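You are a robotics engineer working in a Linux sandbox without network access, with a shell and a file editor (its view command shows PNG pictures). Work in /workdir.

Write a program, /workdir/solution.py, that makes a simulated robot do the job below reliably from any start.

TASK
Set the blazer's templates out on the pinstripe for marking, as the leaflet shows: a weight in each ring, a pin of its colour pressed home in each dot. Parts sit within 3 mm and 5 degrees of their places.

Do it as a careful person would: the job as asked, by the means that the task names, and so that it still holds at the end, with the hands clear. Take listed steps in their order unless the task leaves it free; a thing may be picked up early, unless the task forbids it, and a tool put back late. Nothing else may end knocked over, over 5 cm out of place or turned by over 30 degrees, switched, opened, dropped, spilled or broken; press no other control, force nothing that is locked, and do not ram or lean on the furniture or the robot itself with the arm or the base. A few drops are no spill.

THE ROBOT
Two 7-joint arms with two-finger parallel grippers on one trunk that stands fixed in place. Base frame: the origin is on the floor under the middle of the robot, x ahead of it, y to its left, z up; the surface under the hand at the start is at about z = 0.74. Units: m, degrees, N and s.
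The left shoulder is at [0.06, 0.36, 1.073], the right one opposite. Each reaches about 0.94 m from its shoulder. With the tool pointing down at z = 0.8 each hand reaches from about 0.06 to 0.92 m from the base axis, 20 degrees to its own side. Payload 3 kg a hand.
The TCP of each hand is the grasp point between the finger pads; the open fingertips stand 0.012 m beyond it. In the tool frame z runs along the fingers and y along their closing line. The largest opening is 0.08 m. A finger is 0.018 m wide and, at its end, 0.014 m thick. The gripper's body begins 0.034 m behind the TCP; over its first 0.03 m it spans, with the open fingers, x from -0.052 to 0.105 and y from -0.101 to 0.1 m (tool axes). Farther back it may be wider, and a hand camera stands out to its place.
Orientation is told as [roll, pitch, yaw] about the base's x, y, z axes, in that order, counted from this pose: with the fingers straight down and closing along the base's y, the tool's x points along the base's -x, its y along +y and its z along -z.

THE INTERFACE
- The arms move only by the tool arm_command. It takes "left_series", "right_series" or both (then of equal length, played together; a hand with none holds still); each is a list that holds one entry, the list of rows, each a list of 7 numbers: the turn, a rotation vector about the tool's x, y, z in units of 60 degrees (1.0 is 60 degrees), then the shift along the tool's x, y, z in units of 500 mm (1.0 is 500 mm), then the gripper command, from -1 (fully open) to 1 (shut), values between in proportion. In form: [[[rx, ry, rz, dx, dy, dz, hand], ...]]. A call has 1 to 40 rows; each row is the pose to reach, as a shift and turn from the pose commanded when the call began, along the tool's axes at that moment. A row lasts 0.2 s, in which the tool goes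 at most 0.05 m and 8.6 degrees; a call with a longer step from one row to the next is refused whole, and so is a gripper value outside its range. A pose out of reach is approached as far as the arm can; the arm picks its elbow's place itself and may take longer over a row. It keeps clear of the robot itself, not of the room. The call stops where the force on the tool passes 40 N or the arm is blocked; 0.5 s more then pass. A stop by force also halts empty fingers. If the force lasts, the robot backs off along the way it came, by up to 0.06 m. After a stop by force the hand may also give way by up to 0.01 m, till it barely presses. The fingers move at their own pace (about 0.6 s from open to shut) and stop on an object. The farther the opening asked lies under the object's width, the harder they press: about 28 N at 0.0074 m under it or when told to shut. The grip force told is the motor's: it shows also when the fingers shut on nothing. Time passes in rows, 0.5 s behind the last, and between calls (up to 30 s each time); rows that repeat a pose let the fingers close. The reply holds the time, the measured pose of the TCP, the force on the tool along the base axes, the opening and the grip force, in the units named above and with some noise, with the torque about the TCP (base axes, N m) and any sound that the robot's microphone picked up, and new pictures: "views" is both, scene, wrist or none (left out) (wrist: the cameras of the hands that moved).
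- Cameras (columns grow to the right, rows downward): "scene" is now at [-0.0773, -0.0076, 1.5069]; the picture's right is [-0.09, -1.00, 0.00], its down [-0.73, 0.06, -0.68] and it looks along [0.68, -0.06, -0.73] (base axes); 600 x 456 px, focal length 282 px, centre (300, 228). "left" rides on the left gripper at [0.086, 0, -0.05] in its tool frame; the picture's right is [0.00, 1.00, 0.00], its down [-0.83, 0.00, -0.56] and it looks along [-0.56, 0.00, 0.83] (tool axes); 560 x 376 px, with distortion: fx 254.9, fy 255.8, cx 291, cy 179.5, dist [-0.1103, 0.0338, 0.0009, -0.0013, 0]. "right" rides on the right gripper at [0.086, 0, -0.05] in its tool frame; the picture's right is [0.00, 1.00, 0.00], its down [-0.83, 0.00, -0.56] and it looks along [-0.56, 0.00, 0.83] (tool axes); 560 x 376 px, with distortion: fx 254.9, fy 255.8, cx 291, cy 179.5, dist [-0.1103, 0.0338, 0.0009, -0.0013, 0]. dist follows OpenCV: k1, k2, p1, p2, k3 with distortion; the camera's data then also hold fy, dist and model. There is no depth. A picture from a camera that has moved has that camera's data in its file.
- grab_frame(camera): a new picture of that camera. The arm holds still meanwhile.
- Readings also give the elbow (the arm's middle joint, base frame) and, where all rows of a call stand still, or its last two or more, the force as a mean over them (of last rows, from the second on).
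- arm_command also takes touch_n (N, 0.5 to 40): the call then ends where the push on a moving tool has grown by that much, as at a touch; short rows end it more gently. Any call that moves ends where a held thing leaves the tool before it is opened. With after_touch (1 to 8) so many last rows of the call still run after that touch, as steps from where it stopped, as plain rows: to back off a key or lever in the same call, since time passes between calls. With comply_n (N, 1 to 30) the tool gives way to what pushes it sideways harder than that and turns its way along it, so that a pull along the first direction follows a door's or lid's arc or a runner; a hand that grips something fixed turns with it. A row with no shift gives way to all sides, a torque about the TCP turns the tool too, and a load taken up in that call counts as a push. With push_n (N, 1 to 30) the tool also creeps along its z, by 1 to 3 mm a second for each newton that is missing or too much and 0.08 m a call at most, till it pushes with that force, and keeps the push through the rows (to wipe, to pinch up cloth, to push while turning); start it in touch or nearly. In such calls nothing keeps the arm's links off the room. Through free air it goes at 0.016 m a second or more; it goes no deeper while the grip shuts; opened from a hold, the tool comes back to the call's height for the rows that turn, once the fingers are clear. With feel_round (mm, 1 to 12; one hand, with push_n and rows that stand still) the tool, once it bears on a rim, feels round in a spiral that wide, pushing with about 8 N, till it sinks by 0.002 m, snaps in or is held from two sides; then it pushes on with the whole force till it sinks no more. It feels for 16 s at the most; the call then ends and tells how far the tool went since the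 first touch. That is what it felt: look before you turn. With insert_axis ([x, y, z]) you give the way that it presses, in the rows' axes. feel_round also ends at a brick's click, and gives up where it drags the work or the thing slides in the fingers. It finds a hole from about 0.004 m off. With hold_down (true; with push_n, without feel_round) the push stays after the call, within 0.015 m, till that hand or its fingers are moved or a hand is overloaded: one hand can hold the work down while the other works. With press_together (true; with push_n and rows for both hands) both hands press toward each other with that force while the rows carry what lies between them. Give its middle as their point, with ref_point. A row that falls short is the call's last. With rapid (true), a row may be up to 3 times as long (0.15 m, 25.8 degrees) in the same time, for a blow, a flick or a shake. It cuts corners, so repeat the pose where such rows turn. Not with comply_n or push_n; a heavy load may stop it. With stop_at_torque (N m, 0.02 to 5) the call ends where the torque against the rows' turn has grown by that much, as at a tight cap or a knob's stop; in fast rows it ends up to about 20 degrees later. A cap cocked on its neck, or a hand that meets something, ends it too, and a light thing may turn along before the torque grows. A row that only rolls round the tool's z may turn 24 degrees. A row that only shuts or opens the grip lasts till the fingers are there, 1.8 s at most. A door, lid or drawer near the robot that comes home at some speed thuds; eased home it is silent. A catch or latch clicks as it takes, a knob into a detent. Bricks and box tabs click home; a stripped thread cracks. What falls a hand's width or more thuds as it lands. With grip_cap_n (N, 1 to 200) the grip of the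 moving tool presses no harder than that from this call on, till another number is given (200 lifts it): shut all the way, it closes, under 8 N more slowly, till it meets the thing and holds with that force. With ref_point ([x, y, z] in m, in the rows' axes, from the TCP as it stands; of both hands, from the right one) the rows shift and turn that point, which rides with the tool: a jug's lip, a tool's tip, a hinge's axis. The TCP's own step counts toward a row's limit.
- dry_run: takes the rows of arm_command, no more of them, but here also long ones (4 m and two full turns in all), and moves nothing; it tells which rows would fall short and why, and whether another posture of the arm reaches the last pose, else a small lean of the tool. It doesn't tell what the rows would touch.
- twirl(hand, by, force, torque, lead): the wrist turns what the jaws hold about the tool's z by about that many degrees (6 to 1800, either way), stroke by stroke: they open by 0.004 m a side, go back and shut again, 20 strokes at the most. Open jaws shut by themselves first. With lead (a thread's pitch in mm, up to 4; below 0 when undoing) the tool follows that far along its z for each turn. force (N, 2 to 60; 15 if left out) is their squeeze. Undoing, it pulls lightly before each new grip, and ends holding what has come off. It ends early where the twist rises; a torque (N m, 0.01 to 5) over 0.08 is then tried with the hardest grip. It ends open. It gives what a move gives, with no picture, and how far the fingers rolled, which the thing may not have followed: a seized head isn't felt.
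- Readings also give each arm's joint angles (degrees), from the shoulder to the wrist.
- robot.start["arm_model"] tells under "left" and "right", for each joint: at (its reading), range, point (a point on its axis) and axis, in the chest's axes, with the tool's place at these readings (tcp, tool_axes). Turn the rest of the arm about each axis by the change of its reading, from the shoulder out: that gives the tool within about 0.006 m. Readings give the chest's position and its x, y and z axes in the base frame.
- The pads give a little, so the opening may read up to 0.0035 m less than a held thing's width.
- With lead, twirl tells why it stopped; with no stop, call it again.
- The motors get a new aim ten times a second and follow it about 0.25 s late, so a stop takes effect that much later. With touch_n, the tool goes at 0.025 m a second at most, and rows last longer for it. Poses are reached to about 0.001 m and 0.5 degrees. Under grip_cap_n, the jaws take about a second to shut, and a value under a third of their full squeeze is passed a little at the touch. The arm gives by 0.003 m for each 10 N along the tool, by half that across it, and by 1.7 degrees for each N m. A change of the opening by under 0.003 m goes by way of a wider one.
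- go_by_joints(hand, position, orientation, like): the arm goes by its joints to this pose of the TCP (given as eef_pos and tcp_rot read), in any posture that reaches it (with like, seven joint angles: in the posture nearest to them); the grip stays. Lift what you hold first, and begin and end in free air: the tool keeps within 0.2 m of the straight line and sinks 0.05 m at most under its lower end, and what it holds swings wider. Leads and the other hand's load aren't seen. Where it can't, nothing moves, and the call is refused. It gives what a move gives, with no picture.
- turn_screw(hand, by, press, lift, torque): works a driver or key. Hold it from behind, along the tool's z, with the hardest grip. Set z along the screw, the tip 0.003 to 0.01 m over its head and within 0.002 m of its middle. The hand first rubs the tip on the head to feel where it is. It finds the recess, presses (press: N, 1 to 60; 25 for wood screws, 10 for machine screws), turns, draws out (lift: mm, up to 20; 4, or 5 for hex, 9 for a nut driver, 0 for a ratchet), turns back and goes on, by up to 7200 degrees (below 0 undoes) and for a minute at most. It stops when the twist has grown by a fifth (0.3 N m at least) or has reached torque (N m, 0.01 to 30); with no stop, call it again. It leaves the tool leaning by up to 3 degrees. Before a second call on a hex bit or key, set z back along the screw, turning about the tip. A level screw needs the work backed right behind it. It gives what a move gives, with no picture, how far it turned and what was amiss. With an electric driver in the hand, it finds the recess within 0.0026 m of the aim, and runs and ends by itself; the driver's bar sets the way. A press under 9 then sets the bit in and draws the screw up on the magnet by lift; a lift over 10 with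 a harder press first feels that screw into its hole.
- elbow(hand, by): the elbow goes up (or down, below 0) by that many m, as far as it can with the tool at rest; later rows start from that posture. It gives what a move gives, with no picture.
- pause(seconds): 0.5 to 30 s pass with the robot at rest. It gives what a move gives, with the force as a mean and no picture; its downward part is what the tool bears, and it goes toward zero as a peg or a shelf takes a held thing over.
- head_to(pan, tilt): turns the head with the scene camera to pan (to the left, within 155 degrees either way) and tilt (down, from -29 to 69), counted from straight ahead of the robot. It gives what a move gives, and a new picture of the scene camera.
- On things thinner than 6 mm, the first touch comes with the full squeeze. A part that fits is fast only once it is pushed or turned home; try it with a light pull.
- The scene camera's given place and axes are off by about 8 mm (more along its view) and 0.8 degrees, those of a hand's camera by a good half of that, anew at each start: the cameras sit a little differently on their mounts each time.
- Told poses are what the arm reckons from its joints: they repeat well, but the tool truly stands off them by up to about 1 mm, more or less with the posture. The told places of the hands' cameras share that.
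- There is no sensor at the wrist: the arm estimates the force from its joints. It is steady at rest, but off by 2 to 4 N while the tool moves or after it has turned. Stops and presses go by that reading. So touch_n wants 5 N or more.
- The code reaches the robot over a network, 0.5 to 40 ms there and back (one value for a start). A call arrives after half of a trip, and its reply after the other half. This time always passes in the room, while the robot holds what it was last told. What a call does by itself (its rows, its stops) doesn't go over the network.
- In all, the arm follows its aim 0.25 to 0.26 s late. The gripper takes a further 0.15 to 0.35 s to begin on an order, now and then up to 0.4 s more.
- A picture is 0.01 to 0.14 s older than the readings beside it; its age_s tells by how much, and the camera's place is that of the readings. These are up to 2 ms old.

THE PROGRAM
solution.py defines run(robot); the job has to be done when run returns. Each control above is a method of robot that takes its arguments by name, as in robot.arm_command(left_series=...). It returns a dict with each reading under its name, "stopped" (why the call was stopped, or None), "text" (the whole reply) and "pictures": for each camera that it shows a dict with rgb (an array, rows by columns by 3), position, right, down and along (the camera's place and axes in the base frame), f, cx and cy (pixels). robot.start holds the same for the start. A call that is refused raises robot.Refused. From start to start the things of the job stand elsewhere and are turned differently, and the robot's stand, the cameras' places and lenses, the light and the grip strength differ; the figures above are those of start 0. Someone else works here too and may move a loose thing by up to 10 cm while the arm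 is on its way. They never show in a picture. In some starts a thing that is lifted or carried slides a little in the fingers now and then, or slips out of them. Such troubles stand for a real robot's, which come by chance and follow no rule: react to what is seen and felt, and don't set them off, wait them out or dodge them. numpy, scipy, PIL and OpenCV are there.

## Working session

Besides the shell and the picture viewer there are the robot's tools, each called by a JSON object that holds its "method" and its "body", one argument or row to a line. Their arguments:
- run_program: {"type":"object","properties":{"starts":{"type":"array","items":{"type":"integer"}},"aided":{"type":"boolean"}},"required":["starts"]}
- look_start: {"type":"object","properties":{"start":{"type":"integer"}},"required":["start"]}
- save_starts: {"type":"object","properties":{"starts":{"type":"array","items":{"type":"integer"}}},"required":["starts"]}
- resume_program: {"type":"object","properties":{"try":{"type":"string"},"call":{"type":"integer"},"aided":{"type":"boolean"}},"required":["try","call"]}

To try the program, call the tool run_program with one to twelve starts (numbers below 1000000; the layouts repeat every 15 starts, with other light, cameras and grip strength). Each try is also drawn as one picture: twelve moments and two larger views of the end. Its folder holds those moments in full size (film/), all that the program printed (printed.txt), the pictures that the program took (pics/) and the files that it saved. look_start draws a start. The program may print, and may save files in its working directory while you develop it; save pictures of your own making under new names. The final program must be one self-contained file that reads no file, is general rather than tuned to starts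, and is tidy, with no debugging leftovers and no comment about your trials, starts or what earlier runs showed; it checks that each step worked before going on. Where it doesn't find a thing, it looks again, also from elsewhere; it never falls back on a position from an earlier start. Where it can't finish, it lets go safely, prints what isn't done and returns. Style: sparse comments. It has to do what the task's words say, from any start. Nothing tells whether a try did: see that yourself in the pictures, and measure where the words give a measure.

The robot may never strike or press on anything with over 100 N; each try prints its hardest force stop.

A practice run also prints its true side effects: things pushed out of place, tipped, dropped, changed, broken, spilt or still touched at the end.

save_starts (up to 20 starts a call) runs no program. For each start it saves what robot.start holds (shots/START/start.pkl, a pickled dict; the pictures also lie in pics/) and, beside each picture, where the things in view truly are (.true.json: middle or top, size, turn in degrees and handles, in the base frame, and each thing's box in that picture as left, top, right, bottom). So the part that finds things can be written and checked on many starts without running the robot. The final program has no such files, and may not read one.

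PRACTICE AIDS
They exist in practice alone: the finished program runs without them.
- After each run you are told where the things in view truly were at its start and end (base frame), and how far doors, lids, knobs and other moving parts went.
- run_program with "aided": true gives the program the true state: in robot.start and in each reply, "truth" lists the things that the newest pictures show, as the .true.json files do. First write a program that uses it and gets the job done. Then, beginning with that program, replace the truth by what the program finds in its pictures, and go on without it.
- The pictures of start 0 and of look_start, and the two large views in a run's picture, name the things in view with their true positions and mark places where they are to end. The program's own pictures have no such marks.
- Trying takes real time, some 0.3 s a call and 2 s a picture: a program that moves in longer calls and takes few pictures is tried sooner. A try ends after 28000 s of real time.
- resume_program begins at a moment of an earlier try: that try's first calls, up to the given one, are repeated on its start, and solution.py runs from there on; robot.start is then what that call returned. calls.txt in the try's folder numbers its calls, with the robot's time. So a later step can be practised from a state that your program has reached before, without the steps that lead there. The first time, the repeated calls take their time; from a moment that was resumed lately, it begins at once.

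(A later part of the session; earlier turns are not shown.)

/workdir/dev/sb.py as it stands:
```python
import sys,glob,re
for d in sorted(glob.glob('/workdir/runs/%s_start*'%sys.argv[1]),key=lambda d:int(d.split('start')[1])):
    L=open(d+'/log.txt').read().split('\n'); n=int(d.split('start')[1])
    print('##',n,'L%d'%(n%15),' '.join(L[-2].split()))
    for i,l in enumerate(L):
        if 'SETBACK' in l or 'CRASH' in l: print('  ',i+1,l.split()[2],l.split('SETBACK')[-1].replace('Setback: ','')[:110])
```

{"method": "run_program", "body": {
  "starts": [71,72,73,74,75,76,77,78,79,80,81,113],
  "aided": true
}}

```text
start 71: the program ran to its end; ended at 1475 s after 821 calls; force stops 0; side effects: mk pin4 on the floor; picture: runs/023_start71/film.png
truly, at the start (base frame, m): collar template middle [0.615, 0.294, 0.75], turned 1.0 degrees; cloth weight middle [0.878, 0.313, 0.755], turned -15.0 degrees; flap template middle [0.576, 0.395, 0.75], turned -180.0 degrees; cloth weight middle [0.78, 0.303, 0.755], turned -171.0 degrees; cuff template middle [0.573, -0.423, 0.75], turned 36.0 degrees; cloth weight middle [0.788, 0.195, 0.755], turned 91.0 degrees; lapel template middle [0.561, -0.277, 0.75], turned 176.0 degrees; cloth weight middle [0.77, 0.052, 0.755], turned 82.0 degrees; red marking pin middle [0.73, -0.117, 0.746], turned 27.0 degrees; blue marking pin middle [0.706, -0.25, 0.746], turned -144.0 degrees; blue marking pin middle [0.671, -0.06, 0.765], turned -117.0 degrees; red marking pin middle [0.708, -0.316, 0.746], turned -158.0 degrees; red marking pin middle [0.516, -0.227, 0.746], turned -96.0 degrees; small button back middle [0.55, 0.54, 0.747], turned 164.0 degrees; large button back middle [0.625, 0.535, 0.747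], turned 90.0 degrees
truly, at the end (base frame, m): collar template middle [0.662, 0.098, 0.768], turned -90.0 degrees; cloth weight middle [0.878, 0.313, 0.755], turned -15.0 degrees; flap template middle [0.663, -0.102, 0.768], turned -90.0 degrees; cloth weight middle [0.78, 0.303, 0.755], turned -171.0 degrees; cuff template middle [0.557, 0.125, 0.768], turned -90.0 degrees; cloth weight middle [0.788, 0.195, 0.755], turned 91.0 degrees; lapel template middle [0.56, -0.074, 0.768], turned -90.0 degrees; cloth weight middle [0.77, 0.052, 0.755], turned 82.0 degrees; red marking pin middle [0.54, -0.009, 0.765], turned -30.0 degrees; blue marking pin middle [0.652, -0.056, 0.765], turned 169.0 degrees; blue marking pin middle [0.562, 0.079, 0.765], turned -165.0 degrees; red marking pin middle [0.544, -0.048, 0.765], turned -167.0 degrees; red marking pin middle [0.159, -0.342, 0.006], turned -49.0 degrees; small button back middle [0.55, 0.54, 0.747], turned 164.0 degrees; large satin button shell middle [0.53, 0.625, 0.745], turned 90.0 degrees; large button back middle [0.625, 0.535, 0.747], turned 90.0 degrees
Not done: red pin in the collar, weight on the flap, weight on the collar, weight on the lapel, weight on the cuff.

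start 72: the program ran to its end; ended at 1906 s after 1020 calls; force stops 0; side effects: none; picture: runs/023_start72/film.png
truly, at the start (base frame, m): collar template middle [0.501, 0.321, 0.75], turned -14.0 degrees; cloth weight middle [0.811, 0.362, 0.755], turned 167.0 degrees; flap template middle [0.674, 0.449, 0.75], turned 170.0 degrees; cloth weight middle [0.767, 0.059, 0.755], turned -62.0 degrees; cuff template middle [0.49, -0.428, 0.75], turned -78.0 degrees; cloth weight middle [0.753, 0.166, 0.755], turned -7.0 degrees; lapel template middle [0.618, -0.273, 0.75], turned 179.0 degrees; cloth weight middle [0.855, 0.292, 0.755], turned -52.0 degrees; red marking pin middle [0.773, 0.259, 0.746], turned -34.0 degrees; blue marking pin middle [0.587, -0.371, 0.746], turned -35.0 degrees; blue marking pin middle [0.777, -0.349, 0.746], turned 37.0 degrees; red marking pin middle [0.827, -0.248, 0.746], turned -120.0 degrees; red marking pin middle [0.799, -0.018, 0.746], turned 6.0 degrees; large button back middle [0.625, 0.535, 0.747], turned 90.0 degrees; small button back middle [0.55, 0.54, 0.747], turned 164.0 degrees
truly, at the end (base frame, m): collar template middle [0.661, 0.099, 0.768], turned -90.0 degrees; cloth weight middle [0.562, 0.164, 0.776], turned 107.0 degrees; flap template middle [0.662, -0.102, 0.768], turned -90.0 degrees; cloth weight middle [0.661, 0.052, 0.776], turned -65.0 degrees; cuff template middle [0.558, 0.125, 0.768], turned -90.0 degrees; cloth weight middle [0.558, -0.133, 0.776], turned -22.0 degrees; lapel template middle [0.558, -0.074, 0.768], turned -90.0 degrees; cloth weight middle [0.659, -0.137, 0.776], turned -41.0 degrees; red marking pin middle [0.54, -0.009, 0.765], turned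 31.0 degrees; blue marking pin middle [0.562, 0.079, 0.765], turned -59.0 degrees; blue marking pin middle [0.652, -0.056, 0.765], turned 165.0 degrees; red marking pin middle [0.666, 0.15, 0.765], turned -74.0 degrees; red marking pin middle [0.544, -0.048, 0.765], turned -149.0 degrees; large satin button shell middle [0.53, 0.625, 0.745], turned 90.0 degrees; large button back middle [0.625, 0.535, 0.747], turned 90.0 degrees; small button back middle [0.525, 0.695, 0.747], turned -159.0 degrees
All templates, pins and weights are in place.

start 73: the program ran to its end; ended at 1433 s after 783 calls; force stops 0; side effects: none; picture: runs/023_start73/film.png
truly, at the start (base frame, m): collar template middle [0.537, 0.237, 0.75], turned -174.0 degrees; cloth weight middle [0.785, 0.173, 0.755], turned -123.0 degrees; flap template middle [0.675, 0.357, 0.75], turned 5.0 degrees; cloth weight middle [0.763, 0.252, 0.755], turned -51.0 degrees; cuff template middle [0.775, -0.541, 0.75], turned 180.0 degrees; cloth weight middle [0.783, 0.087, 0.755], turned 10.0 degrees; lapel template middle [0.609, -0.38, 0.75], turned -179.0 degrees; cloth weight middle [0.782, -0.069, 0.755], turned -49.0 degrees; red marking pin middle [0.767, 0.0, 0.746], turned 143.0 degrees; blue marking pin middle [0.633, -0.483, 0.746], turned -110.0 degrees; blue marking pin middle [0.716, -0.458, 0.746], turned 161.0 degrees; red marking pin middle [0.864, -0.341, 0.746], turned -78.0 degrees; red marking pin middle [0.447, -0.423, 0.746], turned -109.0 degrees
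truly, at the end (base frame, m): collar template middle [0.662, -0.001, 0.768], turned -90.0 degrees; cloth weight middle [0.659, -0.237, 0.776], turned -168.0 degrees; flap template middle [0.662, -0.202, 0.768], turned -90.0 degrees; cloth weight middle [0.558, -0.233, 0.776], turned -21.0 degrees; cuff template middle [0.558, 0.025, 0.768], turned -90.0 degrees; cloth weight middle [0.561, 0.064, 0.776], turned 5.0 degrees; lapel template middle [0.559, -0.175, 0.768], turned -90.0 degrees; cloth weight middle [0.661, -0.047, 0.776], turned -131.0 degrees; red marking pin middle [0.666, 0.05, 0.765], turned -164.0 degrees; blue marking pin middle [0.562, -0.021, 0.765], turned -179.0 degrees; blue marking pin middle [0.652, -0.156, 0.765], turned 165.0 degrees; red marking pin middle [0.544, -0.148, 0.765], turned 165.0 degrees; red marking pin middle [0.54, -0.109, 0.765], turned -180.0 degrees; large satin button shell middle [0.53, 0.525, 0.745], turned 90.0 degrees; small button back middle [0.55, 0.44, 0.747], turned 164.0 degrees; small satin button shell middle [0.527, 0.665, 0.745], turned 90.0 degrees
All templates, pins and weights are in place.

start 74: the program ran to its end; ended at 1757 s after 974 calls; force stops 0; side effects: none; picture: runs/023_start74/film.png
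truly, at the start (base frame, m): collar template middle [0.614, 0.3, 0.75], turned 2.0 degrees; cloth weight middle [0.414, 0.388, 0.755], turned -88.0 degrees; flap template middle [0.705, 0.445, 0.75], turned -163.0 degrees; cloth weight middle [0.765, 0.223, 0.755], turned 94.0 degrees; cuff template middle [0.614, -0.429, 0.75], turned 178.0 degrees; cloth weight middle [0.847, 0.34, 0.755], turned -101.0 degrees; lapel template middle [0.44, -0.231, 0.75], turned -20.0 degrees; cloth weight middle [0.776, 0.077, 0.755], turned 102.0 degrees; red marking pin middle [0.739, -0.118, 0.746], turned -86.0 degrees; blue marking pin middle [0.775, -0.269, 0.746], turned -127.0 degrees; blue marking pin middle [0.473, -0.381, 0.746], turned -59.0 degrees; red marking pin middle [0.729, 0.038, 0.746], turned 160.0 degrees; red marking pin middle [0.744, -0.418, 0.746], turned 156.0 degrees; leaflet middle [0.919, 0.013, 0.873], turned -90.0 degrees
truly, at the end (base frame, m): collar template middle [0.662, 0.098, 0.768], turned -90.0 degrees; cloth weight middle [0.562, 0.164, 0.776], turned -157.0 degrees; flap template middle [0.663, -0.102, 0.768], turned -90.0 degrees; cloth weight middle [0.66, -0.137, 0.776], turned 79.0 degrees; cuff template middle [0.558, 0.125, 0.768], turned -90.0 degrees; cloth weight middle [0.558, -0.133, 0.776], turned -86.0 degrees; lapel template middle [0.56, -0.074, 0.768], turned -90.0 degrees; cloth weight middle [0.661, 0.051, 0.776], turned 107.0 degrees; red marking pin middle [0.666, 0.15, 0.765], turned 76.0 degrees; blue marking pin middle [0.652, -0.056, 0.765], turned -1.0 degrees; blue marking pin middle [0.562, 0.079, 0.765], turned 165.0 degrees; red marking pin middle [0.544, -0.048, 0.765], turned 150.0 degrees; red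 marking pin middle [0.54, -0.009, 0.765], turned 165.0 degrees; small button back middle [0.55, 0.54, 0.747], turned 164.0 degrees; large satin button shell middle [0.53, 0.625, 0.745], turned 90.0 degrees; large button back middle [0.625, 0.535, 0.747], turned 90.0 degrees
All templates, pins and weights are in place.

start 75: the program ran to its end; ended at 2098 s after 1140 calls; force stops 0; side effects: none; picture: runs/023_start75/film.png
truly, at the start (base frame, m): collar template middle [0.545, 0.252, 0.75], turned 12.0 degrees; cloth weight middle [0.761, 0.213, 0.755], turned -3.0 degrees; flap template middle [0.55, 0.377, 0.75], turned 178.0 degrees; cloth weight middle [0.872, 0.273, 0.755], turned -30.0 degrees; cuff template middle [0.453, -0.472, 0.75], turned 177.0 degrees; cloth weight middle [0.769, 0.101, 0.755], turned 5.0 degrees; lapel template middle [0.556, -0.358, 0.75], turned 175.0 degrees; cloth weight middle [0.78, 0.01, 0.755], turned 90.0 degrees; red marking pin middle [0.731, -0.231, 0.746], turned -170.0 degrees; blue marking pin middle [0.727, -0.433, 0.746], turned 178.0 degrees; blue marking pin middle [0.748, -0.157, 0.746], turned -148.0 degrees; red marking pin middle [0.8, -0.073, 0.746], turned 11.0 degrees; red marking pin middle [0.81, -0.377, 0.746], turned 112.0 degrees; leaflet middle [0.915, -0.032, 0.873], turned -90.0 degrees; small button back middle [0.55, 0.49, 0.747], turned 164.0 degrees; large button back middle [0.625, 0.485, 0.747], turned 90.0 degrees
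truly, at the end (base frame, m): collar template middle [0.662, 0.048, 0.768], turned -90.0 degrees; cloth weight middle [0.661, 0.002, 0.776], turned -33.0 degrees; flap template middle [0.662, -0.151, 0.768], turned -90.0 degrees; cloth weight middle [0.562, 0.115, 0.776], turned -44.0 degrees; cuff template middle [0.558, 0.075, 0.768], turned -90.0 degrees; cloth weight middle [0.66, -0.187, 0.776], turned 148.0 degrees; lapel template middle [0.559, -0.124, 0.768], turned -90.0 degrees; cloth weight middle [0.558, -0.183, 0.776], turned 58.0 degrees; red marking pin middle [0.666, 0.1, 0.765], turned 179.0 degrees; blue marking pin middle [0.562, 0.029, 0.765], turned -120.0 degrees; blue marking pin middle [0.652, -0.106, 0.765], turned 150.0 degrees; red marking pin middle [0.54, -0.059, 0.765], turned -27.0 degrees; red marking pin middle [0.544, -0.098, 0.765], turned -150.0 degrees; small button back middle [0.55, 0.49, 0.747], turned 164.0 degrees; large satin button shell middle [0.53, 0.575, 0.745], turned 90.0 degrees; small button back middle [0.525, 0.645, 0.747], turned -159.0 degrees
All templates, pins and weights are in place.

start 76: the program ran to its end; ended at 1763 s after 951 calls; force stops 1, the hardest at 40 N; side effects: none; picture: runs/023_start76/film.png
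truly, at the start (base frame, m): collar template middle [0.615, 0.301, 0.75], turned 0.0 degrees; cloth weight middle [0.759, 0.285, 0.755], turned 94.0 degrees; flap template middle [0.552, 0.439, 0.75], turned -161.0 degrees; cloth weight middle [0.787, 0.214, 0.755], turned 111.0 degrees; cuff template middle [0.504, -0.446, 0.75], turned 176.0 degrees; cloth weight middle [0.849, 0.326, 0.755], turned -84.0 degrees; lapel template middle [0.508, -0.279, 0.75], turned 154.0 degrees; cloth weight middle [0.771, 0.022, 0.755], turned -150.0 degrees; red marking pin middle [0.656, -0.253, 0.746], turned 46.0 degrees; blue marking pin middle [0.75, 0.139, 0.746], turned -20.0 degrees; blue marking pin middle [0.805, -0.125, 0.746], turned 29.0 degrees; red marking pin middle [0.795, 0.112, 0.746], turned -18.0 degrees; red marking pin middle [0.772, -0.305, 0.746], turned -179.0 degrees; large button back middle [0.625, 0.535, 0.747], turned 90.0 degrees; small button back middle [0.55, 0.54, 0.747], turned 164.0 degrees; leaflet middle [0.929, -0.004, 0.873], turned -90.0 degrees
truly, at the end (base frame, m): collar template middle [0.663, 0.098, 0.768], turned -90.0 degrees; cloth weight middle [0.659, -0.137, 0.776], turned 34.0 degrees; flap template middle [0.662, -0.102, 0.768], turned -90.0 degrees; cloth weight middle [0.563, 0.165, 0.776], turned 66.0 degrees; cuff template middle [0.559, 0.125, 0.768], turned -90.0 degrees; cloth weight middle [0.558, -0.133, 0.776], turned -64.0 degrees; lapel template middle [0.559, -0.074, 0.768], turned -90.0 degrees; cloth weight middle [0.661, 0.052, 0.776], turned 120.0 degrees; red marking pin middle [0.544, -0.048, 0.765], turned 104.0 degrees; blue marking pin middle [0.562, 0.079, 0.765], turned -136.0 degrees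; blue marking pin middle [0.652, -0.056, 0.765], turned -120.0 degrees; red marking pin middle [0.666, 0.15, 0.765], turned -30.0 degrees; red marking pin middle [0.54, -0.009, 0.765], turned 158.0 degrees; small button back middle [0.55, 0.54, 0.747], turned 164.0 degrees; large satin button shell middle [0.53, 0.625, 0.745], turned 90.0 degrees; large button back middle [0.625, 0.535, 0.747], turned 90.0 degrees
All templates, pins and weights are in place.

start 77: the program ran to its end; ended at 1037 s after 644 calls; force stops 0; side effects: none; picture: runs/023_start77/film.png
truly, at the start (base frame, m): collar template middle [0.631, 0.144, 0.75], turned 9.0 degrees; cloth weight middle [0.893, 0.128, 0.755], turned -172.0 degrees; flap template middle [0.542, 0.281, 0.75], turned -150.0 degrees; cloth weight middle [0.849, 0.264, 0.755], turned -149.0 degrees; cuff template middle [0.751, -0.566, 0.75], turned 137.0 degrees; cloth weight middle [0.806, -0.07, 0.755], turned 91.0 degrees; lapel template middle [0.641, -0.42, 0.75], turned 177.0 degrees; cloth weight middle [0.825, -0.144, 0.755], turned -122.0 degrees; red marking pin middle [0.806, -0.343, 0.764], turned 95.0 degrees; blue marking pin middle [0.819, -0.453, 0.746], turned 89.0 degrees; blue marking pin middle [0.898, -0.426, 0.746], turned -153.0 degrees; red marking pin middle [0.792, -0.208, 0.746], turned -178.0 degrees; red marking pin middle [0.581, -0.348, 0.761], turned -103.0 degrees
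truly, at the end (base frame, m): collar template middle [0.712, -0.052, 0.768], turned -90.0 degrees; cloth weight middle [0.893, 0.128, 0.755], turned -172.0 degrees; flap template middle [0.712, -0.251, 0.768], turned -90.0 degrees; cloth weight middle [0.849, 0.264, 0.755], turned -149.0 degrees; cuff template middle [0.608, -0.025, 0.768], turned -90.0 degrees; cloth weight middle [0.806, -0.07, 0.755], turned 91.0 degrees; lapel template middle [0.609, -0.225, 0.768], turned -90.0 degrees; cloth weight middle [0.825, -0.144, 0.755], turned -122.0 degrees; red marking pin middle [0.806, -0.343, 0.764], turned 95.0 degrees; blue marking pin middle [0.702, -0.206, 0.765], turned -30.0 degrees; blue marking pin middle [0.898, -0.445, 0.746], turned -175.0 degrees; red marking pin middle [0.581, -0.348, 0.761], turned -103.0 degrees; leaflet middle [0.98, -0.145, 0.873], turned -91.0 degrees; large satin button shell middle [0.58, 0.475, 0.745], turned 90.0 degrees; small button back middle [0.575, 0.545, 0.747], turned -159.0 degrees; small satin button shell middle [0.577, 0.615, 0.745], turned 90.0 degrees
Stopped: the right arm finds no clear way.
Not done: blue pin in the cuff, red pin in the collar, red pin in the lapel, red pin in the lapel, weight on the flap, weight on the collar, weight on the lapel, weight on the cuff.

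start 78: the program ran to its end; ended at 2302 s after 1233 calls; force stops 0; side effects: none; picture: runs/023_start78/film.png
truly, at the start (base frame, m): collar template middle [0.636, 0.254, 0.75], turned -2.0 degrees; cloth weight middle [0.793, 0.231, 0.755], turned 111.0 degrees; flap template middle [0.665, 0.369, 0.75], turned 169.0 degrees; cloth weight middle [0.784, 0.115, 0.755], turned 31.0 degrees; cuff template middle [0.546, -0.453, 0.75], turned -175.0 degrees; cloth weight middle [0.82, 0.321, 0.755], turned 129.0 degrees; lapel template middle [0.618, -0.323, 0.75], turned 179.0 degrees; cloth weight middle [0.777, 0.001, 0.755], turned 16.0 degrees; red marking pin middle [0.734, 0.143, 0.746], turned -9.0 degrees; blue marking pin middle [0.765, 0.057, 0.746], turned -62.0 degrees; blue marking pin middle [0.825, -0.368, 0.746], turned -60.0 degrees; red marking pin middle [0.545, -0.055, 0.764], turned 154.0 degrees; red marking pin middle [0.647, -0.106, 0.764], turned -108.0 degrees; large button back middle [0.625, 0.485, 0.747], turned 90.0 degrees; small button back middle [0.55, 0.49, 0.747], turned 164.0 degrees
truly, at the end (base frame, m): collar template middle [0.662, 0.049, 0.768], turned -90.0 degrees; cloth weight middle [0.558, -0.183, 0.776], turned 96.0 degrees; flap template middle [0.662, -0.151, 0.768], turned -90.0 degrees; cloth weight middle [0.661, 0.002, 0.776], turned 23.0 degrees; cuff template middle [0.558, 0.075, 0.768], turned -90.0 degrees; cloth weight middle [0.561, 0.114, 0.776], turned 74.0 degrees; lapel template middle [0.56, -0.124, 0.768], turned -90.0 degrees; cloth weight middle [0.659, -0.187, 0.776], turned -45.0 degrees; red marking pin middle [0.544, -0.098, 0.765], turned -60.0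 degrees; blue marking pin middle [0.562, 0.029, 0.765], turned -41.0 degrees; blue marking pin middle [0.652, -0.106, 0.765], turned -103.0 degrees; red marking pin middle [0.54, -0.059, 0.765], turned -60.0 degrees; red marking pin middle [0.666, 0.1, 0.765], turned -132.0 degrees; small button back middle [0.55, 0.49, 0.747], turned 164.0 degrees; large satin button shell middle [0.53, 0.575, 0.745], turned 90.0 degrees; small button back middle [0.525, 0.645, 0.747], turned -159.0 degrees
All templates, pins and weights are in place.

start 79: the program ran to its end; ended at 1754 s after 964 calls; force stops 0; side effects: none; picture: runs/023_start79/film.png
truly, at the start (base frame, m): collar template middle [0.719, 0.177, 0.75], turned -5.0 degrees; cloth weight middle [0.878, 0.15, 0.755], turned 143.0 degrees; flap template middle [0.644, 0.305, 0.75], turned -172.0 degrees; cloth weight middle [0.825, 0.285, 0.755], turned 40.0 degrees; cuff template middle [0.56, -0.578, 0.75], turned -143.0 degrees; cloth weight middle [0.77, 0.032, 0.755], turned 78.0 degrees; lapel template middle [0.618, -0.423, 0.75], turned 179.0 degrees; cloth weight middle [0.758, -0.123, 0.755], turned 32.0 degrees; red marking pin middle [0.723, 0.022, 0.762], turned 56.0 degrees; blue marking pin middle [0.773, -0.047, 0.746], turned -5.0 degrees; blue marking pin middle [0.864, -0.448, 0.746], turned 176.0 degrees; red marking pin middle [0.728, -0.325, 0.746], turned 174.0 degrees; red marking pin middle [0.889, -0.395, 0.746], turned 78.0 degrees; large button back middle [0.625, 0.385, 0.747], turned 90.0 degrees; small button back middle [0.55, 0.39, 0.747], turned 164.0 degrees; leaflet middle [0.92, -0.124, 0.873], turned -89.0 degrees
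truly, at the end (base frame, m): collar template middle [0.662, -0.051, 0.768], turned -90.0 degrees; cloth weight middle [0.66, -0.286, 0.776], turned 84.0 degrees; flap template middle [0.663, -0.251, 0.768], turned -90.0 degrees; cloth weight middle [0.661, -0.098, 0.776], turned 26.0 degrees; cuff template middle [0.559, -0.025, 0.768], turned -90.0 degrees; cloth weight middle [0.562, 0.014, 0.776], turned 33.0 degrees; lapel template middle [0.56, -0.224, 0.768], turned -90.0 degrees; cloth weight middle [0.558, -0.282, 0.776], turned -35.0 degrees; red marking pin middle [0.666, 0.0, 0.765], turned 56.0 degrees; blue marking pin middle [0.652, -0.206, 0.765], turned -30.0 degrees; blue marking pin middle [0.562, -0.071, 0.765], turned 16.0 degrees; red marking pin middle [0.54, -0.159, 0.765], turned 9.0 degrees; red marking pin middle [0.544, -0.198, 0.765], turned -121.0 degrees; large satin button shell middle [0.53, 0.475, 0.745], turned 90.0 degrees; small button back middle [0.525, 0.545, 0.747], turned -159.0 degrees; small satin button shell middle [0.527, 0.615, 0.745], turned 90.0 degrees
All templates, pins and weights are in place.

start 80: the program ran to its end; ended at 1906 s after 1017 calls; force stops 0; side effects: none; picture: runs/023_start80/film.png
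truly, at the start (base frame, m): collar template middle [0.576, 0.234, 0.75], turned -4.0 degrees; cloth weight middle [0.73, 0.247, 0.755], turned 135.0 degrees; flap template middle [0.589, 0.39, 0.75], turned -21.0 degrees; cloth weight middle [0.78, 0.078, 0.755], turned -54.0 degrees; cuff template middle [0.555, -0.491, 0.75], turned 37.0 degrees; cloth weight middle [0.743, 0.332, 0.755], turned 5.0 degrees; lapel template middle [0.574, -0.341, 0.75], turned -180.0 degrees; cloth weight middle [0.854, 0.273, 0.755], turned 49.0 degrees; red marking pin middle [0.731, -0.323, 0.746], turned 60.0 degrees; blue marking pin middle [0.735, -0.392, 0.746], turned -96.0 degrees; blue marking pin middle [0.777, -0.463, 0.746], turned 162.0 degrees; red marking pin middle [0.795, -0.034, 0.746], turned 25.0 degrees; red marking pin middle [0.738, -0.202, 0.746], turned 58.0 degrees; small button back middle [0.55, 0.49, 0.747], turned 164.0 degrees; large button back middle [0.625, 0.485, 0.747], turned 90.0 degrees
truly, at the end (base frame, m): collar template middle [0.662, 0.049, 0.768], turned -90.0 degrees; cloth weight middle [0.561, 0.114, 0.776], turned 75.0 degrees; flap template middle [0.663, -0.152, 0.768], turned -90.0 degrees; cloth weight middle [0.559, -0.183, 0.776], turned -60.0 degrees; cuff template middle [0.557, 0.075, 0.768], turned -90.0 degrees; cloth weight middle [0.659, -0.187, 0.776], turned -99.0 degrees; lapel template middle [0.559, -0.124, 0.768], turned -90.0 degrees; cloth weight middle [0.661, 0.002, 0.776], turned 34.0 degrees; red marking pin middle [0.666, 0.1, 0.765], turned -146.0 degrees; blue marking pin middle [0.562, 0.029, 0.765], turned -14.0 degrees; blue marking pin middle [0.652, -0.106, 0.765], turned 166.0 degrees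; red marking pin middle [0.54, -0.059, 0.765], turned -90.0 degrees; red marking pin middle [0.544, -0.098, 0.765], turned -166.0 degrees; small button back middle [0.55, 0.49, 0.747], turned 164.0 degrees; large satin button shell middle [0.53, 0.575, 0.745], turned 90.0 degrees; small button back middle [0.525, 0.645, 0.747], turned -159.0 degrees
All templates, pins and weights are in place.

start 81: the program ran to its end; ended at 1375 s after 763 calls; force stops 0; side effects: mk pin1 is still touched; picture: runs/023_start81/film.png
truly, at the start (base frame, m): collar template middle [0.614, 0.25, 0.75], turned 2.0 degrees; cloth weight middle [0.769, 0.202, 0.755], turned -136.0 degrees; flap template middle [0.474, 0.381, 0.75], turned -168.0 degrees; cloth weight middle [0.732, 0.345, 0.755], turned -167.0 degrees; cuff template middle [0.577, -0.425, 0.75], turned -2.0 degrees; cloth weight middle [0.891, 0.248, 0.755], turned -35.0 degrees; lapel template middle [0.616, -0.313, 0.75], turned -176.0 degrees; cloth weight middle [0.78, -0.006, 0.755], turned -61.0 degrees; red marking pin middle [0.702, -0.063, 0.765], turned -117.0 degrees; blue marking pin middle [0.713, -0.435, 0.746], turned 58.0 degrees; blue marking pin middle [0.581, -0.537, 0.746], turned 44.0 degrees; red marking pin middle [0.747, 0.003, 0.746], turned 10.0 degrees; red marking pin middle [0.764, -0.396, 0.746], turned 10.0 degrees; small button back middle [0.55, 0.49, 0.747], turned 164.0 degrees; large button back middle [0.625, 0.485, 0.747], turned 90.0 degrees
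truly, at the end (base frame, m): collar template middle [0.662, 0.048, 0.768], turned -90.0 degrees; cloth weight middle [0.769, 0.202, 0.755], turned -136.0 degrees; flap template middle [0.662, -0.151, 0.768], turned -90.0 degrees; cloth weight middle [0.732, 0.345, 0.755], turned -167.0 degrees; cuff template middle [0.558, 0.075, 0.768], turned -90.0 degrees; cloth weight middle [0.891, 0.248, 0.755], turned -35.0 degrees; lapel template middle [0.559, -0.124, 0.768], turned -90.0 degrees; cloth weight middle [0.78, -0.006, 0.755], turned -61.0 degrees; red marking pin middle [0.544, -0.098, 0.765], turned -75.0 degrees; blue marking pin middle [0.562, 0.029, 0.765], turned -166.0 degrees; red marking pin middle [0.54, -0.059, 0.765], turned -26.0 degrees; red marking pin middle [0.666, 0.1, 0.765], turned 135.0 degrees; small button back middle [0.55, 0.49, 0.747], turned 164.0 degrees; large satin button shell middle [0.53, 0.575, 0.745], turned 90.0 degrees; small button back middle [0.525, 0.645, 0.747], turned -159.0 degrees; large button back middle [0.625, 0.485, 0.747], turned 90.0 degrees
Not done: blue pin in the flap, weight on the flap, weight on the collar, weight on the lapel, weight on the cuff.

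start 113: the program ran to its end; ended at 1824 s after 993 calls; force stops 1, the hardest at 40 N; side effects: none; picture: runs/023_start113/film.png
truly, at the start (base frame, m): collar template middle [0.546, 0.229, 0.752], turned -163.0 degrees; cloth weight middle [0.788, 0.255, 0.755], turned -119.0 degrees; flap template middle [0.663, 0.374, 0.75], turned 0.0 degrees; cloth weight middle [0.768, 0.16, 0.755], turned 67.0 degrees; cuff template middle [0.59, -0.474, 0.75], turned 143.0 degrees; cloth weight middle [0.782, 0.081, 0.755], turned -95.0 degrees; lapel template middle [0.619, -0.321, 0.75], turned 174.0 degrees; cloth weight middle [0.777, -0.019, 0.755], turned -154.0 degrees; red marking pin middle [0.731, -0.172, 0.746], turned 8.0 degrees; blue marking pin middle [0.693, -0.102, 0.765], turned 153.0 degrees; blue marking pin middle [0.756, -0.353, 0.746], turned 163.0 degrees; red marking pin middle [0.606, -0.102, 0.765], turned 27.0 degrees; red marking pin middle [0.874, -0.326, 0.746], turned -102.0 degrees; small button back middle [0.55, 0.49, 0.747], turned 164.0 degrees; large button back middle [0.625, 0.485, 0.747], turned 90.0 degrees; leaflet middle [0.924, -0.035, 0.873], turned -90.0 degrees
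truly, at the end (base frame, m): collar template middle [0.662, 0.048, 0.768], turned -90.0 degrees; cloth weight middle [0.661, 0.002, 0.776], turned -134.0 degrees; flap template middle [0.662, -0.152, 0.768], turned -90.0 degrees; cloth weight middle [0.561, 0.115, 0.776], turned 7.0 degrees; cuff template middle [0.558, 0.075, 0.768], turned -90.0 degrees; cloth weight middle [0.659, -0.187, 0.776], turned -65.0 degrees; lapel template middle [0.559, -0.124, 0.768], turned -90.0 degrees; cloth weight middle [0.556, -0.182, 0.776], turned 124.0 degrees; red marking pin middle [0.54, -0.059, 0.765], turned -157.0 degrees; blue marking pin middle [0.652, -0.106, 0.765], turned -60.0 degrees; blue marking pin middle [0.562, 0.029, 0.765], turned 60.0 degrees; red marking pin middle [0.666, 0.1, 0.765], turned 15.0 degrees; red marking pin middle [0.544, -0.098, 0.765], turned 135.0 degrees; small button back middle [0.55, 0.49, 0.747], turned 164.0 degrees; large satin button shell middle [0.53, 0.575, 0.745], turned 90.0 degrees; small button back middle [0.525, 0.645, 0.747], turned -159.0 degrees
All templates, pins and weights are in place.
```

```bash
cd /workdir && ls && cat mk.sh mkfinal.sh && wc -l src/*.py && python dev/sb.py 023
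```

```text
dev
e.py
ed.py
lst.py
m.png
m1.png
m2.png
mk.sh
mkfinal.sh
mon.py
pics
runs
shots
solution.py
src
src_bak018
src_bak023
start0
cd /workdir; cat src/p[1-6].py src/dbg.py > solution.py; python -c "import solution"
cd /workdir; cat src/p[1-6].py | grep -v '#DBG' | sed 's/\bsay(/print(/' > solution.py; python -c "import solution"
    15 src/chaos.py
    29 src/collect.py
    53 src/dbg.py
    63 src/exp1.py
   122 src/p1.py
   382 src/p2.py
   424 src/p3.py
   363 src/p4.py
   287 src/p5.py
   621 src/p6.py
  2359 total
## 71 L11 1475 c821 v215 cpu 131
   37 v36  (chaos) lapel [ 558. -197.  817.]
   38 v36  the right arm was stopped: dropped.
   43 v47  the cuff template is no longer where it was.
   51 v61  (chaos) lapel [ 556. -121.  799.]
   52 v61  the right arm was stopped: dropped.
   85 v95  (chaos) blue [505.  -3. 832.]
   86 v95  the left arm was stopped: dropped.
   106 v116  (chaos) red [ 478. -112.  828.]
   108 v116  the right arm was stopped: dropped.
   153 v155  nothing was found for the red pin in the collar.
   157 v165  nothing was found for the red pin in the collar.
   161 v175  nothing was found for the red pin in the collar.
   164 v185  nothing was found for the red pin in the collar.
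   167 v195  there is no place to look from.
   170 v205  nothing was found for the red pin in the collar.
## 72 L12 1906 c1020 v235 cpu 160
   20 v25  (chaos) collar [632. 153. 817.]
   21 v25  the left arm was stopped: dropped.
   39 v46  (chaos) lapel [550. -85. 816.]
   40 v46  the right arm was stopped: dropped.
   92 v92  (chaos) blue [482.   9. 837.]
   93 v92  the right arm was stopped: dropped.
   103 v105  (chaos) red [532. 107. 812.]
   104 v105  the left arm was stopped: dropped.
   167 v157  the right arm was stopped: stopped in row 9 (right hand): the held thing left the tool; the commanded pose is
   191 v183  (chaos) weight [694. -86. 825.]
   192 v183  the left arm was stopped: dropped.
   224 v212  (chaos) weight [690. 202. 844.]
   225 v212  the left arm was stopped: dropped.
## 73 L13 1433 c783 v167 cpu 111
   21 v25  (chaos) collar [565. 196. 816.]
   22 v25  the left arm was stopped: dropped.
   138 v114  (chaos) weight [ 682. -212.  826.]
   139 v114  the right arm was stopped: dropped.
   153 v129  (chaos) weight [ 608. -160.  843.]
   154 v129  the left arm was stopped: dropped.
## 74 L14 1756 c974 v218 cpu 153
   13 v21  (chaos) flap [685. -20. 817.]
   14 v21  the left arm was stopped: dropped.
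   26 v35  (chaos) collar [628. 269. 815.]
   27 v35  the left arm was stopped: dropped.
   119 v109  (chaos) red [499.  49. 835.]
   120 v109  the left arm was stopped: dropped.
   129 v122  the red pin did not come up.
   177 v166  (chaos) weight [708. -67. 825.]
   178 v166  the left arm was stopped: dropped.
   194 v184  (chaos) weight [476. 188. 825.]
   195 v184  the left arm was stopped: dropped.
## 75 L0 2098 c1140 v269 cpu 169
   14 v21  (chaos) flap [610. 195. 816.]
   15 v21  the left arm was stopped: dropped.
   23 v34  (chaos) flap [499. 112. 802.]
   24 v34  the left arm was stopped: dropped.
   59 v66  the right arm was stopped: stopped in row 9 (right hand): the held thing left the tool; the commanded pose is
   66 v80  the cuff template is no longer where it was.
   106 v118  (chaos) blue [ 539. -124.  820.]
   107 v118  the right arm was stopped: dropped.
   116 v131  the right arm was stopped: stopped in row 4 (right hand): the held thing left the tool; the commanded pose is
   136 v153  (chaos) red [469. -34. 811.]
   137 v153  the right arm was stopped: dropped.
   191 v203  (chaos) weight [754. -40. 826.]
   192 v203  the left arm was stopped: dropped.
   198 v214  (chaos) weight [744.  -4. 804.]
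   199 v214  the left arm was stopped: dropped.
   214 v229  the left arm was stopped: stopped in row 7 (left hand): the held thing left the tool; the commanded pose is n
## 76 L1 1763 c951 v211 cpu 173
   13 v21  (chaos) flap [612. 184. 815.]
   14 v21  the left arm was stopped: dropped.
   20 v32  (chaos) flap [527. 134. 804.]
   21 v32  the left arm was stopped: dropped.
   69 v76  (chaos) blue [757. -99. 811.]
   70 v76  the right arm was stopped: dropped.
   71 v77  While clearing up: the blue pin is not where it was left.
   115 v114  (chaos) red [ 536. -108.  862.]
   116 v114  the right arm was stopped: dropped.
   171 v162  (chaos) weight [ 665. -131.  824.]
   172 v162  the left arm was stopped: dropped.
   186 v177  (chaos) weight [746. 133. 844.]
   187 v177  the left arm was stopped: dropped.
## 77 L2 1037 c644 v109 cpu 176
   13 v21  (chaos) flap [599. 129. 818.]
   14 v21  the right arm was stopped: dropped.
   17 v31  nothing was found for the collar template.
   25 v45  (chaos) flap [649. -34. 816.]
   26 v45  the right arm was stopped: dropped.
   101 v109  (chaos) blue [ 830. -342.  812.]
   102 v109  the right arm was stopped: dropped.
   103 v109  While clearing up: the right arm finds no clear way.
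   104 v109  While clearing up: the right arm finds no clear way.
   105 v109  While clearing up: the right arm finds no clear way.
   107 v109  the right arm finds no clear way.
   108 v109  While clearing up: the right arm finds no clear way.
   109 v109  While clearing up: the right arm finds no clear way.
   110 v109  While clearing up: the right arm finds no clear way.
   112 v109  the right arm finds no clear way.
   113 v109  While clearing up: the right arm finds no clear way.
   114 v109  While clearing up: the right arm finds no clear way.
   115 v109  While clearing up: the right arm finds no clear way.
   117 v109  the right arm finds no clear way.
   118 v109  While clearing up: the right arm finds no clear way.
   119 v109  While clearing up: the right arm finds no clear way.
   120 v109  While clearing up: the right arm finds no clear way.
   122 v109  nothing was found for the blue pin in the cuff.
   123 v109  While clearing up: the right arm finds no clear way.
   124 v109  While clearing up: the right arm finds no clear way.
   125 v109  While clearing up: the right arm finds no clear way.
   127 v109  the right arm finds no clear way.
   128 v109  While clearing up: the right arm finds no clear way.
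   129 v109  While clearing up: the right arm finds no clear way.
   130 v109  While clearing up: the right arm finds no clear way.
   132 v109  the right arm finds no clear way.
   133 v109  While clearing up: the right arm finds no clear way.
   134 v109  While clearing up: the right arm finds no clear way.
   135 v109  While clearing up: the right arm finds no clear way.
   137 v109  the right arm finds no clear way.
   138 v109  While clearing up: the right arm finds no clear way.
   139 v109  While clearing up: the right arm finds no clear way.
   140 v109  While clearing up: the right arm finds no clear way.
   142 v109  nothing was found for the blue pin in the cuff.
   143 v109  While clearing up: the right arm finds no clear way.
   144 v109  While clearing up: the right arm finds no clear way.
   145 v109  While clearing up: the right arm finds no clear way.
   147 v109  the right arm finds no clear way.
   148 v109  While clearing up: the right arm finds no clear way.
   149 v109  While clearing up: the right arm finds no clear way.
   150 v109  While clearing up: the right arm finds no clear way.
   152 v109  the right arm finds no clear way.
   153 v109  While clearing up: the right arm finds no clear way.
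   154 v109  While clearing up: the right arm finds no clear way.
   155 v109  While clearing up: the right arm finds no clear way.
   157 v109  the right arm finds no clear way.
   158 v109  While clearing up: the right arm finds no clear way.
   159 v109  While clearing up: the right arm finds no clear way.
   160 v109  While clearing up: the right arm finds no clear way.
   162 v109  nothing was found for the blue pin in the cuff.
   163 v109  While clearing up: the right arm finds no clear way.
   164 v109  While clearing up: the right arm finds no clear way.
   165 v109  While clearing up: the right arm finds no clear way.
   167 v109  the right arm finds no clear way.
   168 v109  While clearing up: the right arm finds no clear way.
   169 v109  While clearing up: the right arm finds no clear way.
   170 v109  While clearing up: the right arm finds no clear way.
   172 v109  the right arm finds no clear way.
   173 v109  While clearing up: the right arm finds no clear way.
   174 v109  While clearing up: the right arm finds no clear way.
   175 v109  While clearing up: the right arm finds no clear way.
   177 v109  the right arm finds no clear way.
   178 v109  While clearing up: the right arm finds no clear way.
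   179 v109  While clearing up: the right arm finds no clear way.
   180 v109  While clearing up: the right arm finds no clear way.
   182 v109  nothing was found for the blue pin in the cuff.
   183 v109  While clearing up: the right arm finds no clear way.
   184 v109  While clearing up: the right arm finds no clear way.
   185 v109  While clearing up: the right arm finds no clear way.
   187 v109  the right arm finds no clear way.
   188 v109  While clearing up: the right arm finds no clear way.
   189 v109  While clearing up: the right arm finds no clear way.
   190 v109  While clearing up: the right arm finds no clear way.
   192 v109  the right arm finds no clear way.
   193 v109  While clearing up: the right arm finds no clear way.
   194 v109  While clearing up: the right arm finds no clear way.
   195 v109  While clearing up: the right arm finds no clear way.
   197 v109  the right arm finds no clear way.
   198 v109  While clearing up: the right arm finds no clear way.
   199 v109  While clearing up: the right arm finds no clear way.
   200 v109  While clearing up: the right arm finds no clear way.
   202 v109  nothing was found for the blue pin in the cuff.
   203 v109  While clearing up: the right arm finds no clear way.
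   204 v109  While clearing up: the right arm finds no clear way.
   205 v109  While clearing up: the right arm finds no clear way.
   207 v109  the right arm finds no clear way.
   208 v109  While clearing up: the right arm finds no clear way.
   209 v109  While clearing up: the right arm finds no clear way.
   210 v109  While clearing up: the right arm finds no clear way.
   212 v109  the right arm finds no clear way.
   213 v109  While clearing up: the right arm finds no clear way.
   214 v109  While clearing up: the right arm finds no clear way.
   215 v109  While clearing up: the right arm finds no clear way.
   217 v109  the right arm finds no clear way.
   218 v109  While clearing up: the right arm finds no clear way.
   219 v109  While clearing up: the right arm finds no clear way.
   220 v109  While clearing up: the right arm finds no clear way.
   222 v109  nothing was found for the blue pin in the cuff.
   223 v109  While clearing up: the right arm finds no clear way.
   224 v109  While clearing up: the right arm finds no clear way.
   225 v109  While clearing up: the right arm finds no clear way.
   227 v109  the right arm finds no clear way.
   228 v109  While clearing up: the right arm finds no clear way.
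   229 v109  While clearing up: the right arm finds no clear way.
   230 v109  While clearing up: the right arm finds no clear way.
   232 v109  the right arm finds no clear way.
   233 v109  While clearing up: the right arm finds no clear way.
   234 v109  While clearing up: the right arm finds no clear way.
   235 v109  While clearing up: the right arm finds no clear way.
   237 v109  the right arm finds no clear way.
   238 v109  While clearing up: the right arm finds no clear way.
   239 v109  While clearing up: the right arm finds no clear way.
   240 v109  While clearing up: the right arm finds no clear way.
## 78 L3 2302 c1233 v298 cpu 210
   19 v25  the flap template is no longer where it was.
   26 v36  the left arm was stopped: stopped in row 8 (left hand): the held thing left the tool; the commanded pose is n
   34 v50  (chaos) flap [630. 374. 816.]
   35 v50  the left arm was stopped: dropped.
   52 v71  (chaos) flap [ 668. -107.  816.]
   53 v71  the left arm was stopped: dropped.
   106 v116  (chaos) blue [445.  -0. 825.]
   107 v116  the right arm was stopped: dropped.
   140 v145  (chaos) red [434.  10. 819.]
   141 v145  the left arm was stopped: dropped.
   151 v158  the left arm was stopped: stopped in row 9 (left hand): the held thing left the tool; the commanded pose is n
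   219 v217  (chaos) weight [686.  19. 825.]
   220 v217  the left arm was stopped: dropped.
   225 v230  no hand can get at the weight.
   235 v244  (chaos) weight [716.  56. 833.]
   236 v244  the left arm was stopped: dropped.
   263 v272  the left arm was stopped: stopped in row 9 (left hand): the held thing left the tool; the commanded pose is n
## 79 L4 1754 c964 v198 cpu 150
   17 v22  (chaos) flap [ 585. -162.  817.]
   18 v22  the right arm was stopped: dropped.
   39 v43  (chaos) flap [439. -33. 816.]
   40 v43  the right arm was stopped: dropped.
   170 v141  (chaos) weight [ 682. -262.  824.]
   171 v141  the right arm was stopped: dropped.
   177 v152  (chaos) weight [ 700. -177.  817.]
   178 v152  the right arm was stopped: dropped.
## 80 L5 1906 c1017 v238 cpu 151
   14 v21  (chaos) flap [663. -83. 816.]
   15 v21  the left arm was stopped: dropped.
   27 v35  (chaos) collar [605. 195. 816.]
   28 v35  the left arm was stopped: dropped.
   77 v76  the blue pin did not come up.
   86 v89  (chaos) blue [ 623. -201.  865.]
   87 v89  the right arm was stopped: dropped.
   103 v108  (chaos) red [479.   2. 840.]
   104 v108  the right arm was stopped: dropped.
   143 v142  the right arm was stopped: stopped in row 12 (right hand): the held thing left the tool; the commanded pose i
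   192 v186  the weight slipped out.
   200 v197  (chaos) weight [743.  44. 805.]
   201 v197  the left arm was stopped: dropped.
## 81 L6 1375 c763 v198 cpu 125
   13 v21  (chaos) flap [635. -44. 816.]
   14 v21  the left arm was stopped: dropped.
   21 v32  (chaos) flap [399.  -2. 796.]
   22 v32  the left arm was stopped: dropped.
   72 v76  (chaos) blue [469. -29. 821.]
   73 v76  the right arm was stopped: dropped.
   104 v105  the red pin is no longer where it was.
   130 v129  nothing was found for the blue pin in the flap.
   146 v148  nothing was found for the blue pin in the flap.
   150 v158  nothing was found for the blue pin in the flap.
   153 v168  nothing was found for the blue pin in the flap.
   156 v178  nothing was found for the blue pin in the flap.
   159 v188  nothing was found for the blue pin in the flap.
## 113 L8 1824 c993 v236 cpu 148
   27 v30  (chaos) collar [645.  97. 817.]
   28 v30  the left arm was stopped: dropped.
   37 v44  the left arm was stopped: stopped in row 1 (left hand): the held thing left the tool; the commanded pose is n
   49 v61  (chaos) lapel [ 587. -220.  816.]
   50 v61  the right arm was stopped: dropped.
   91 v99  the blue pin is no longer where it was.
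   129 v130  the right arm was stopped: stopped in row 19 (right hand): the held thing left the tool; the commanded pose i
   139 v145  the right arm was stopped: stopped in row 10 (right hand): the held thing left the tool; the commanded pose i
   176 v180  (chaos) weight [ 696. -141.  825.]
   177 v180  the right arm was stopped: dropped.
   183 v191  (chaos) weight [665.  -4. 809.]
   184 v191  the right arm was stopped: dropped.
```

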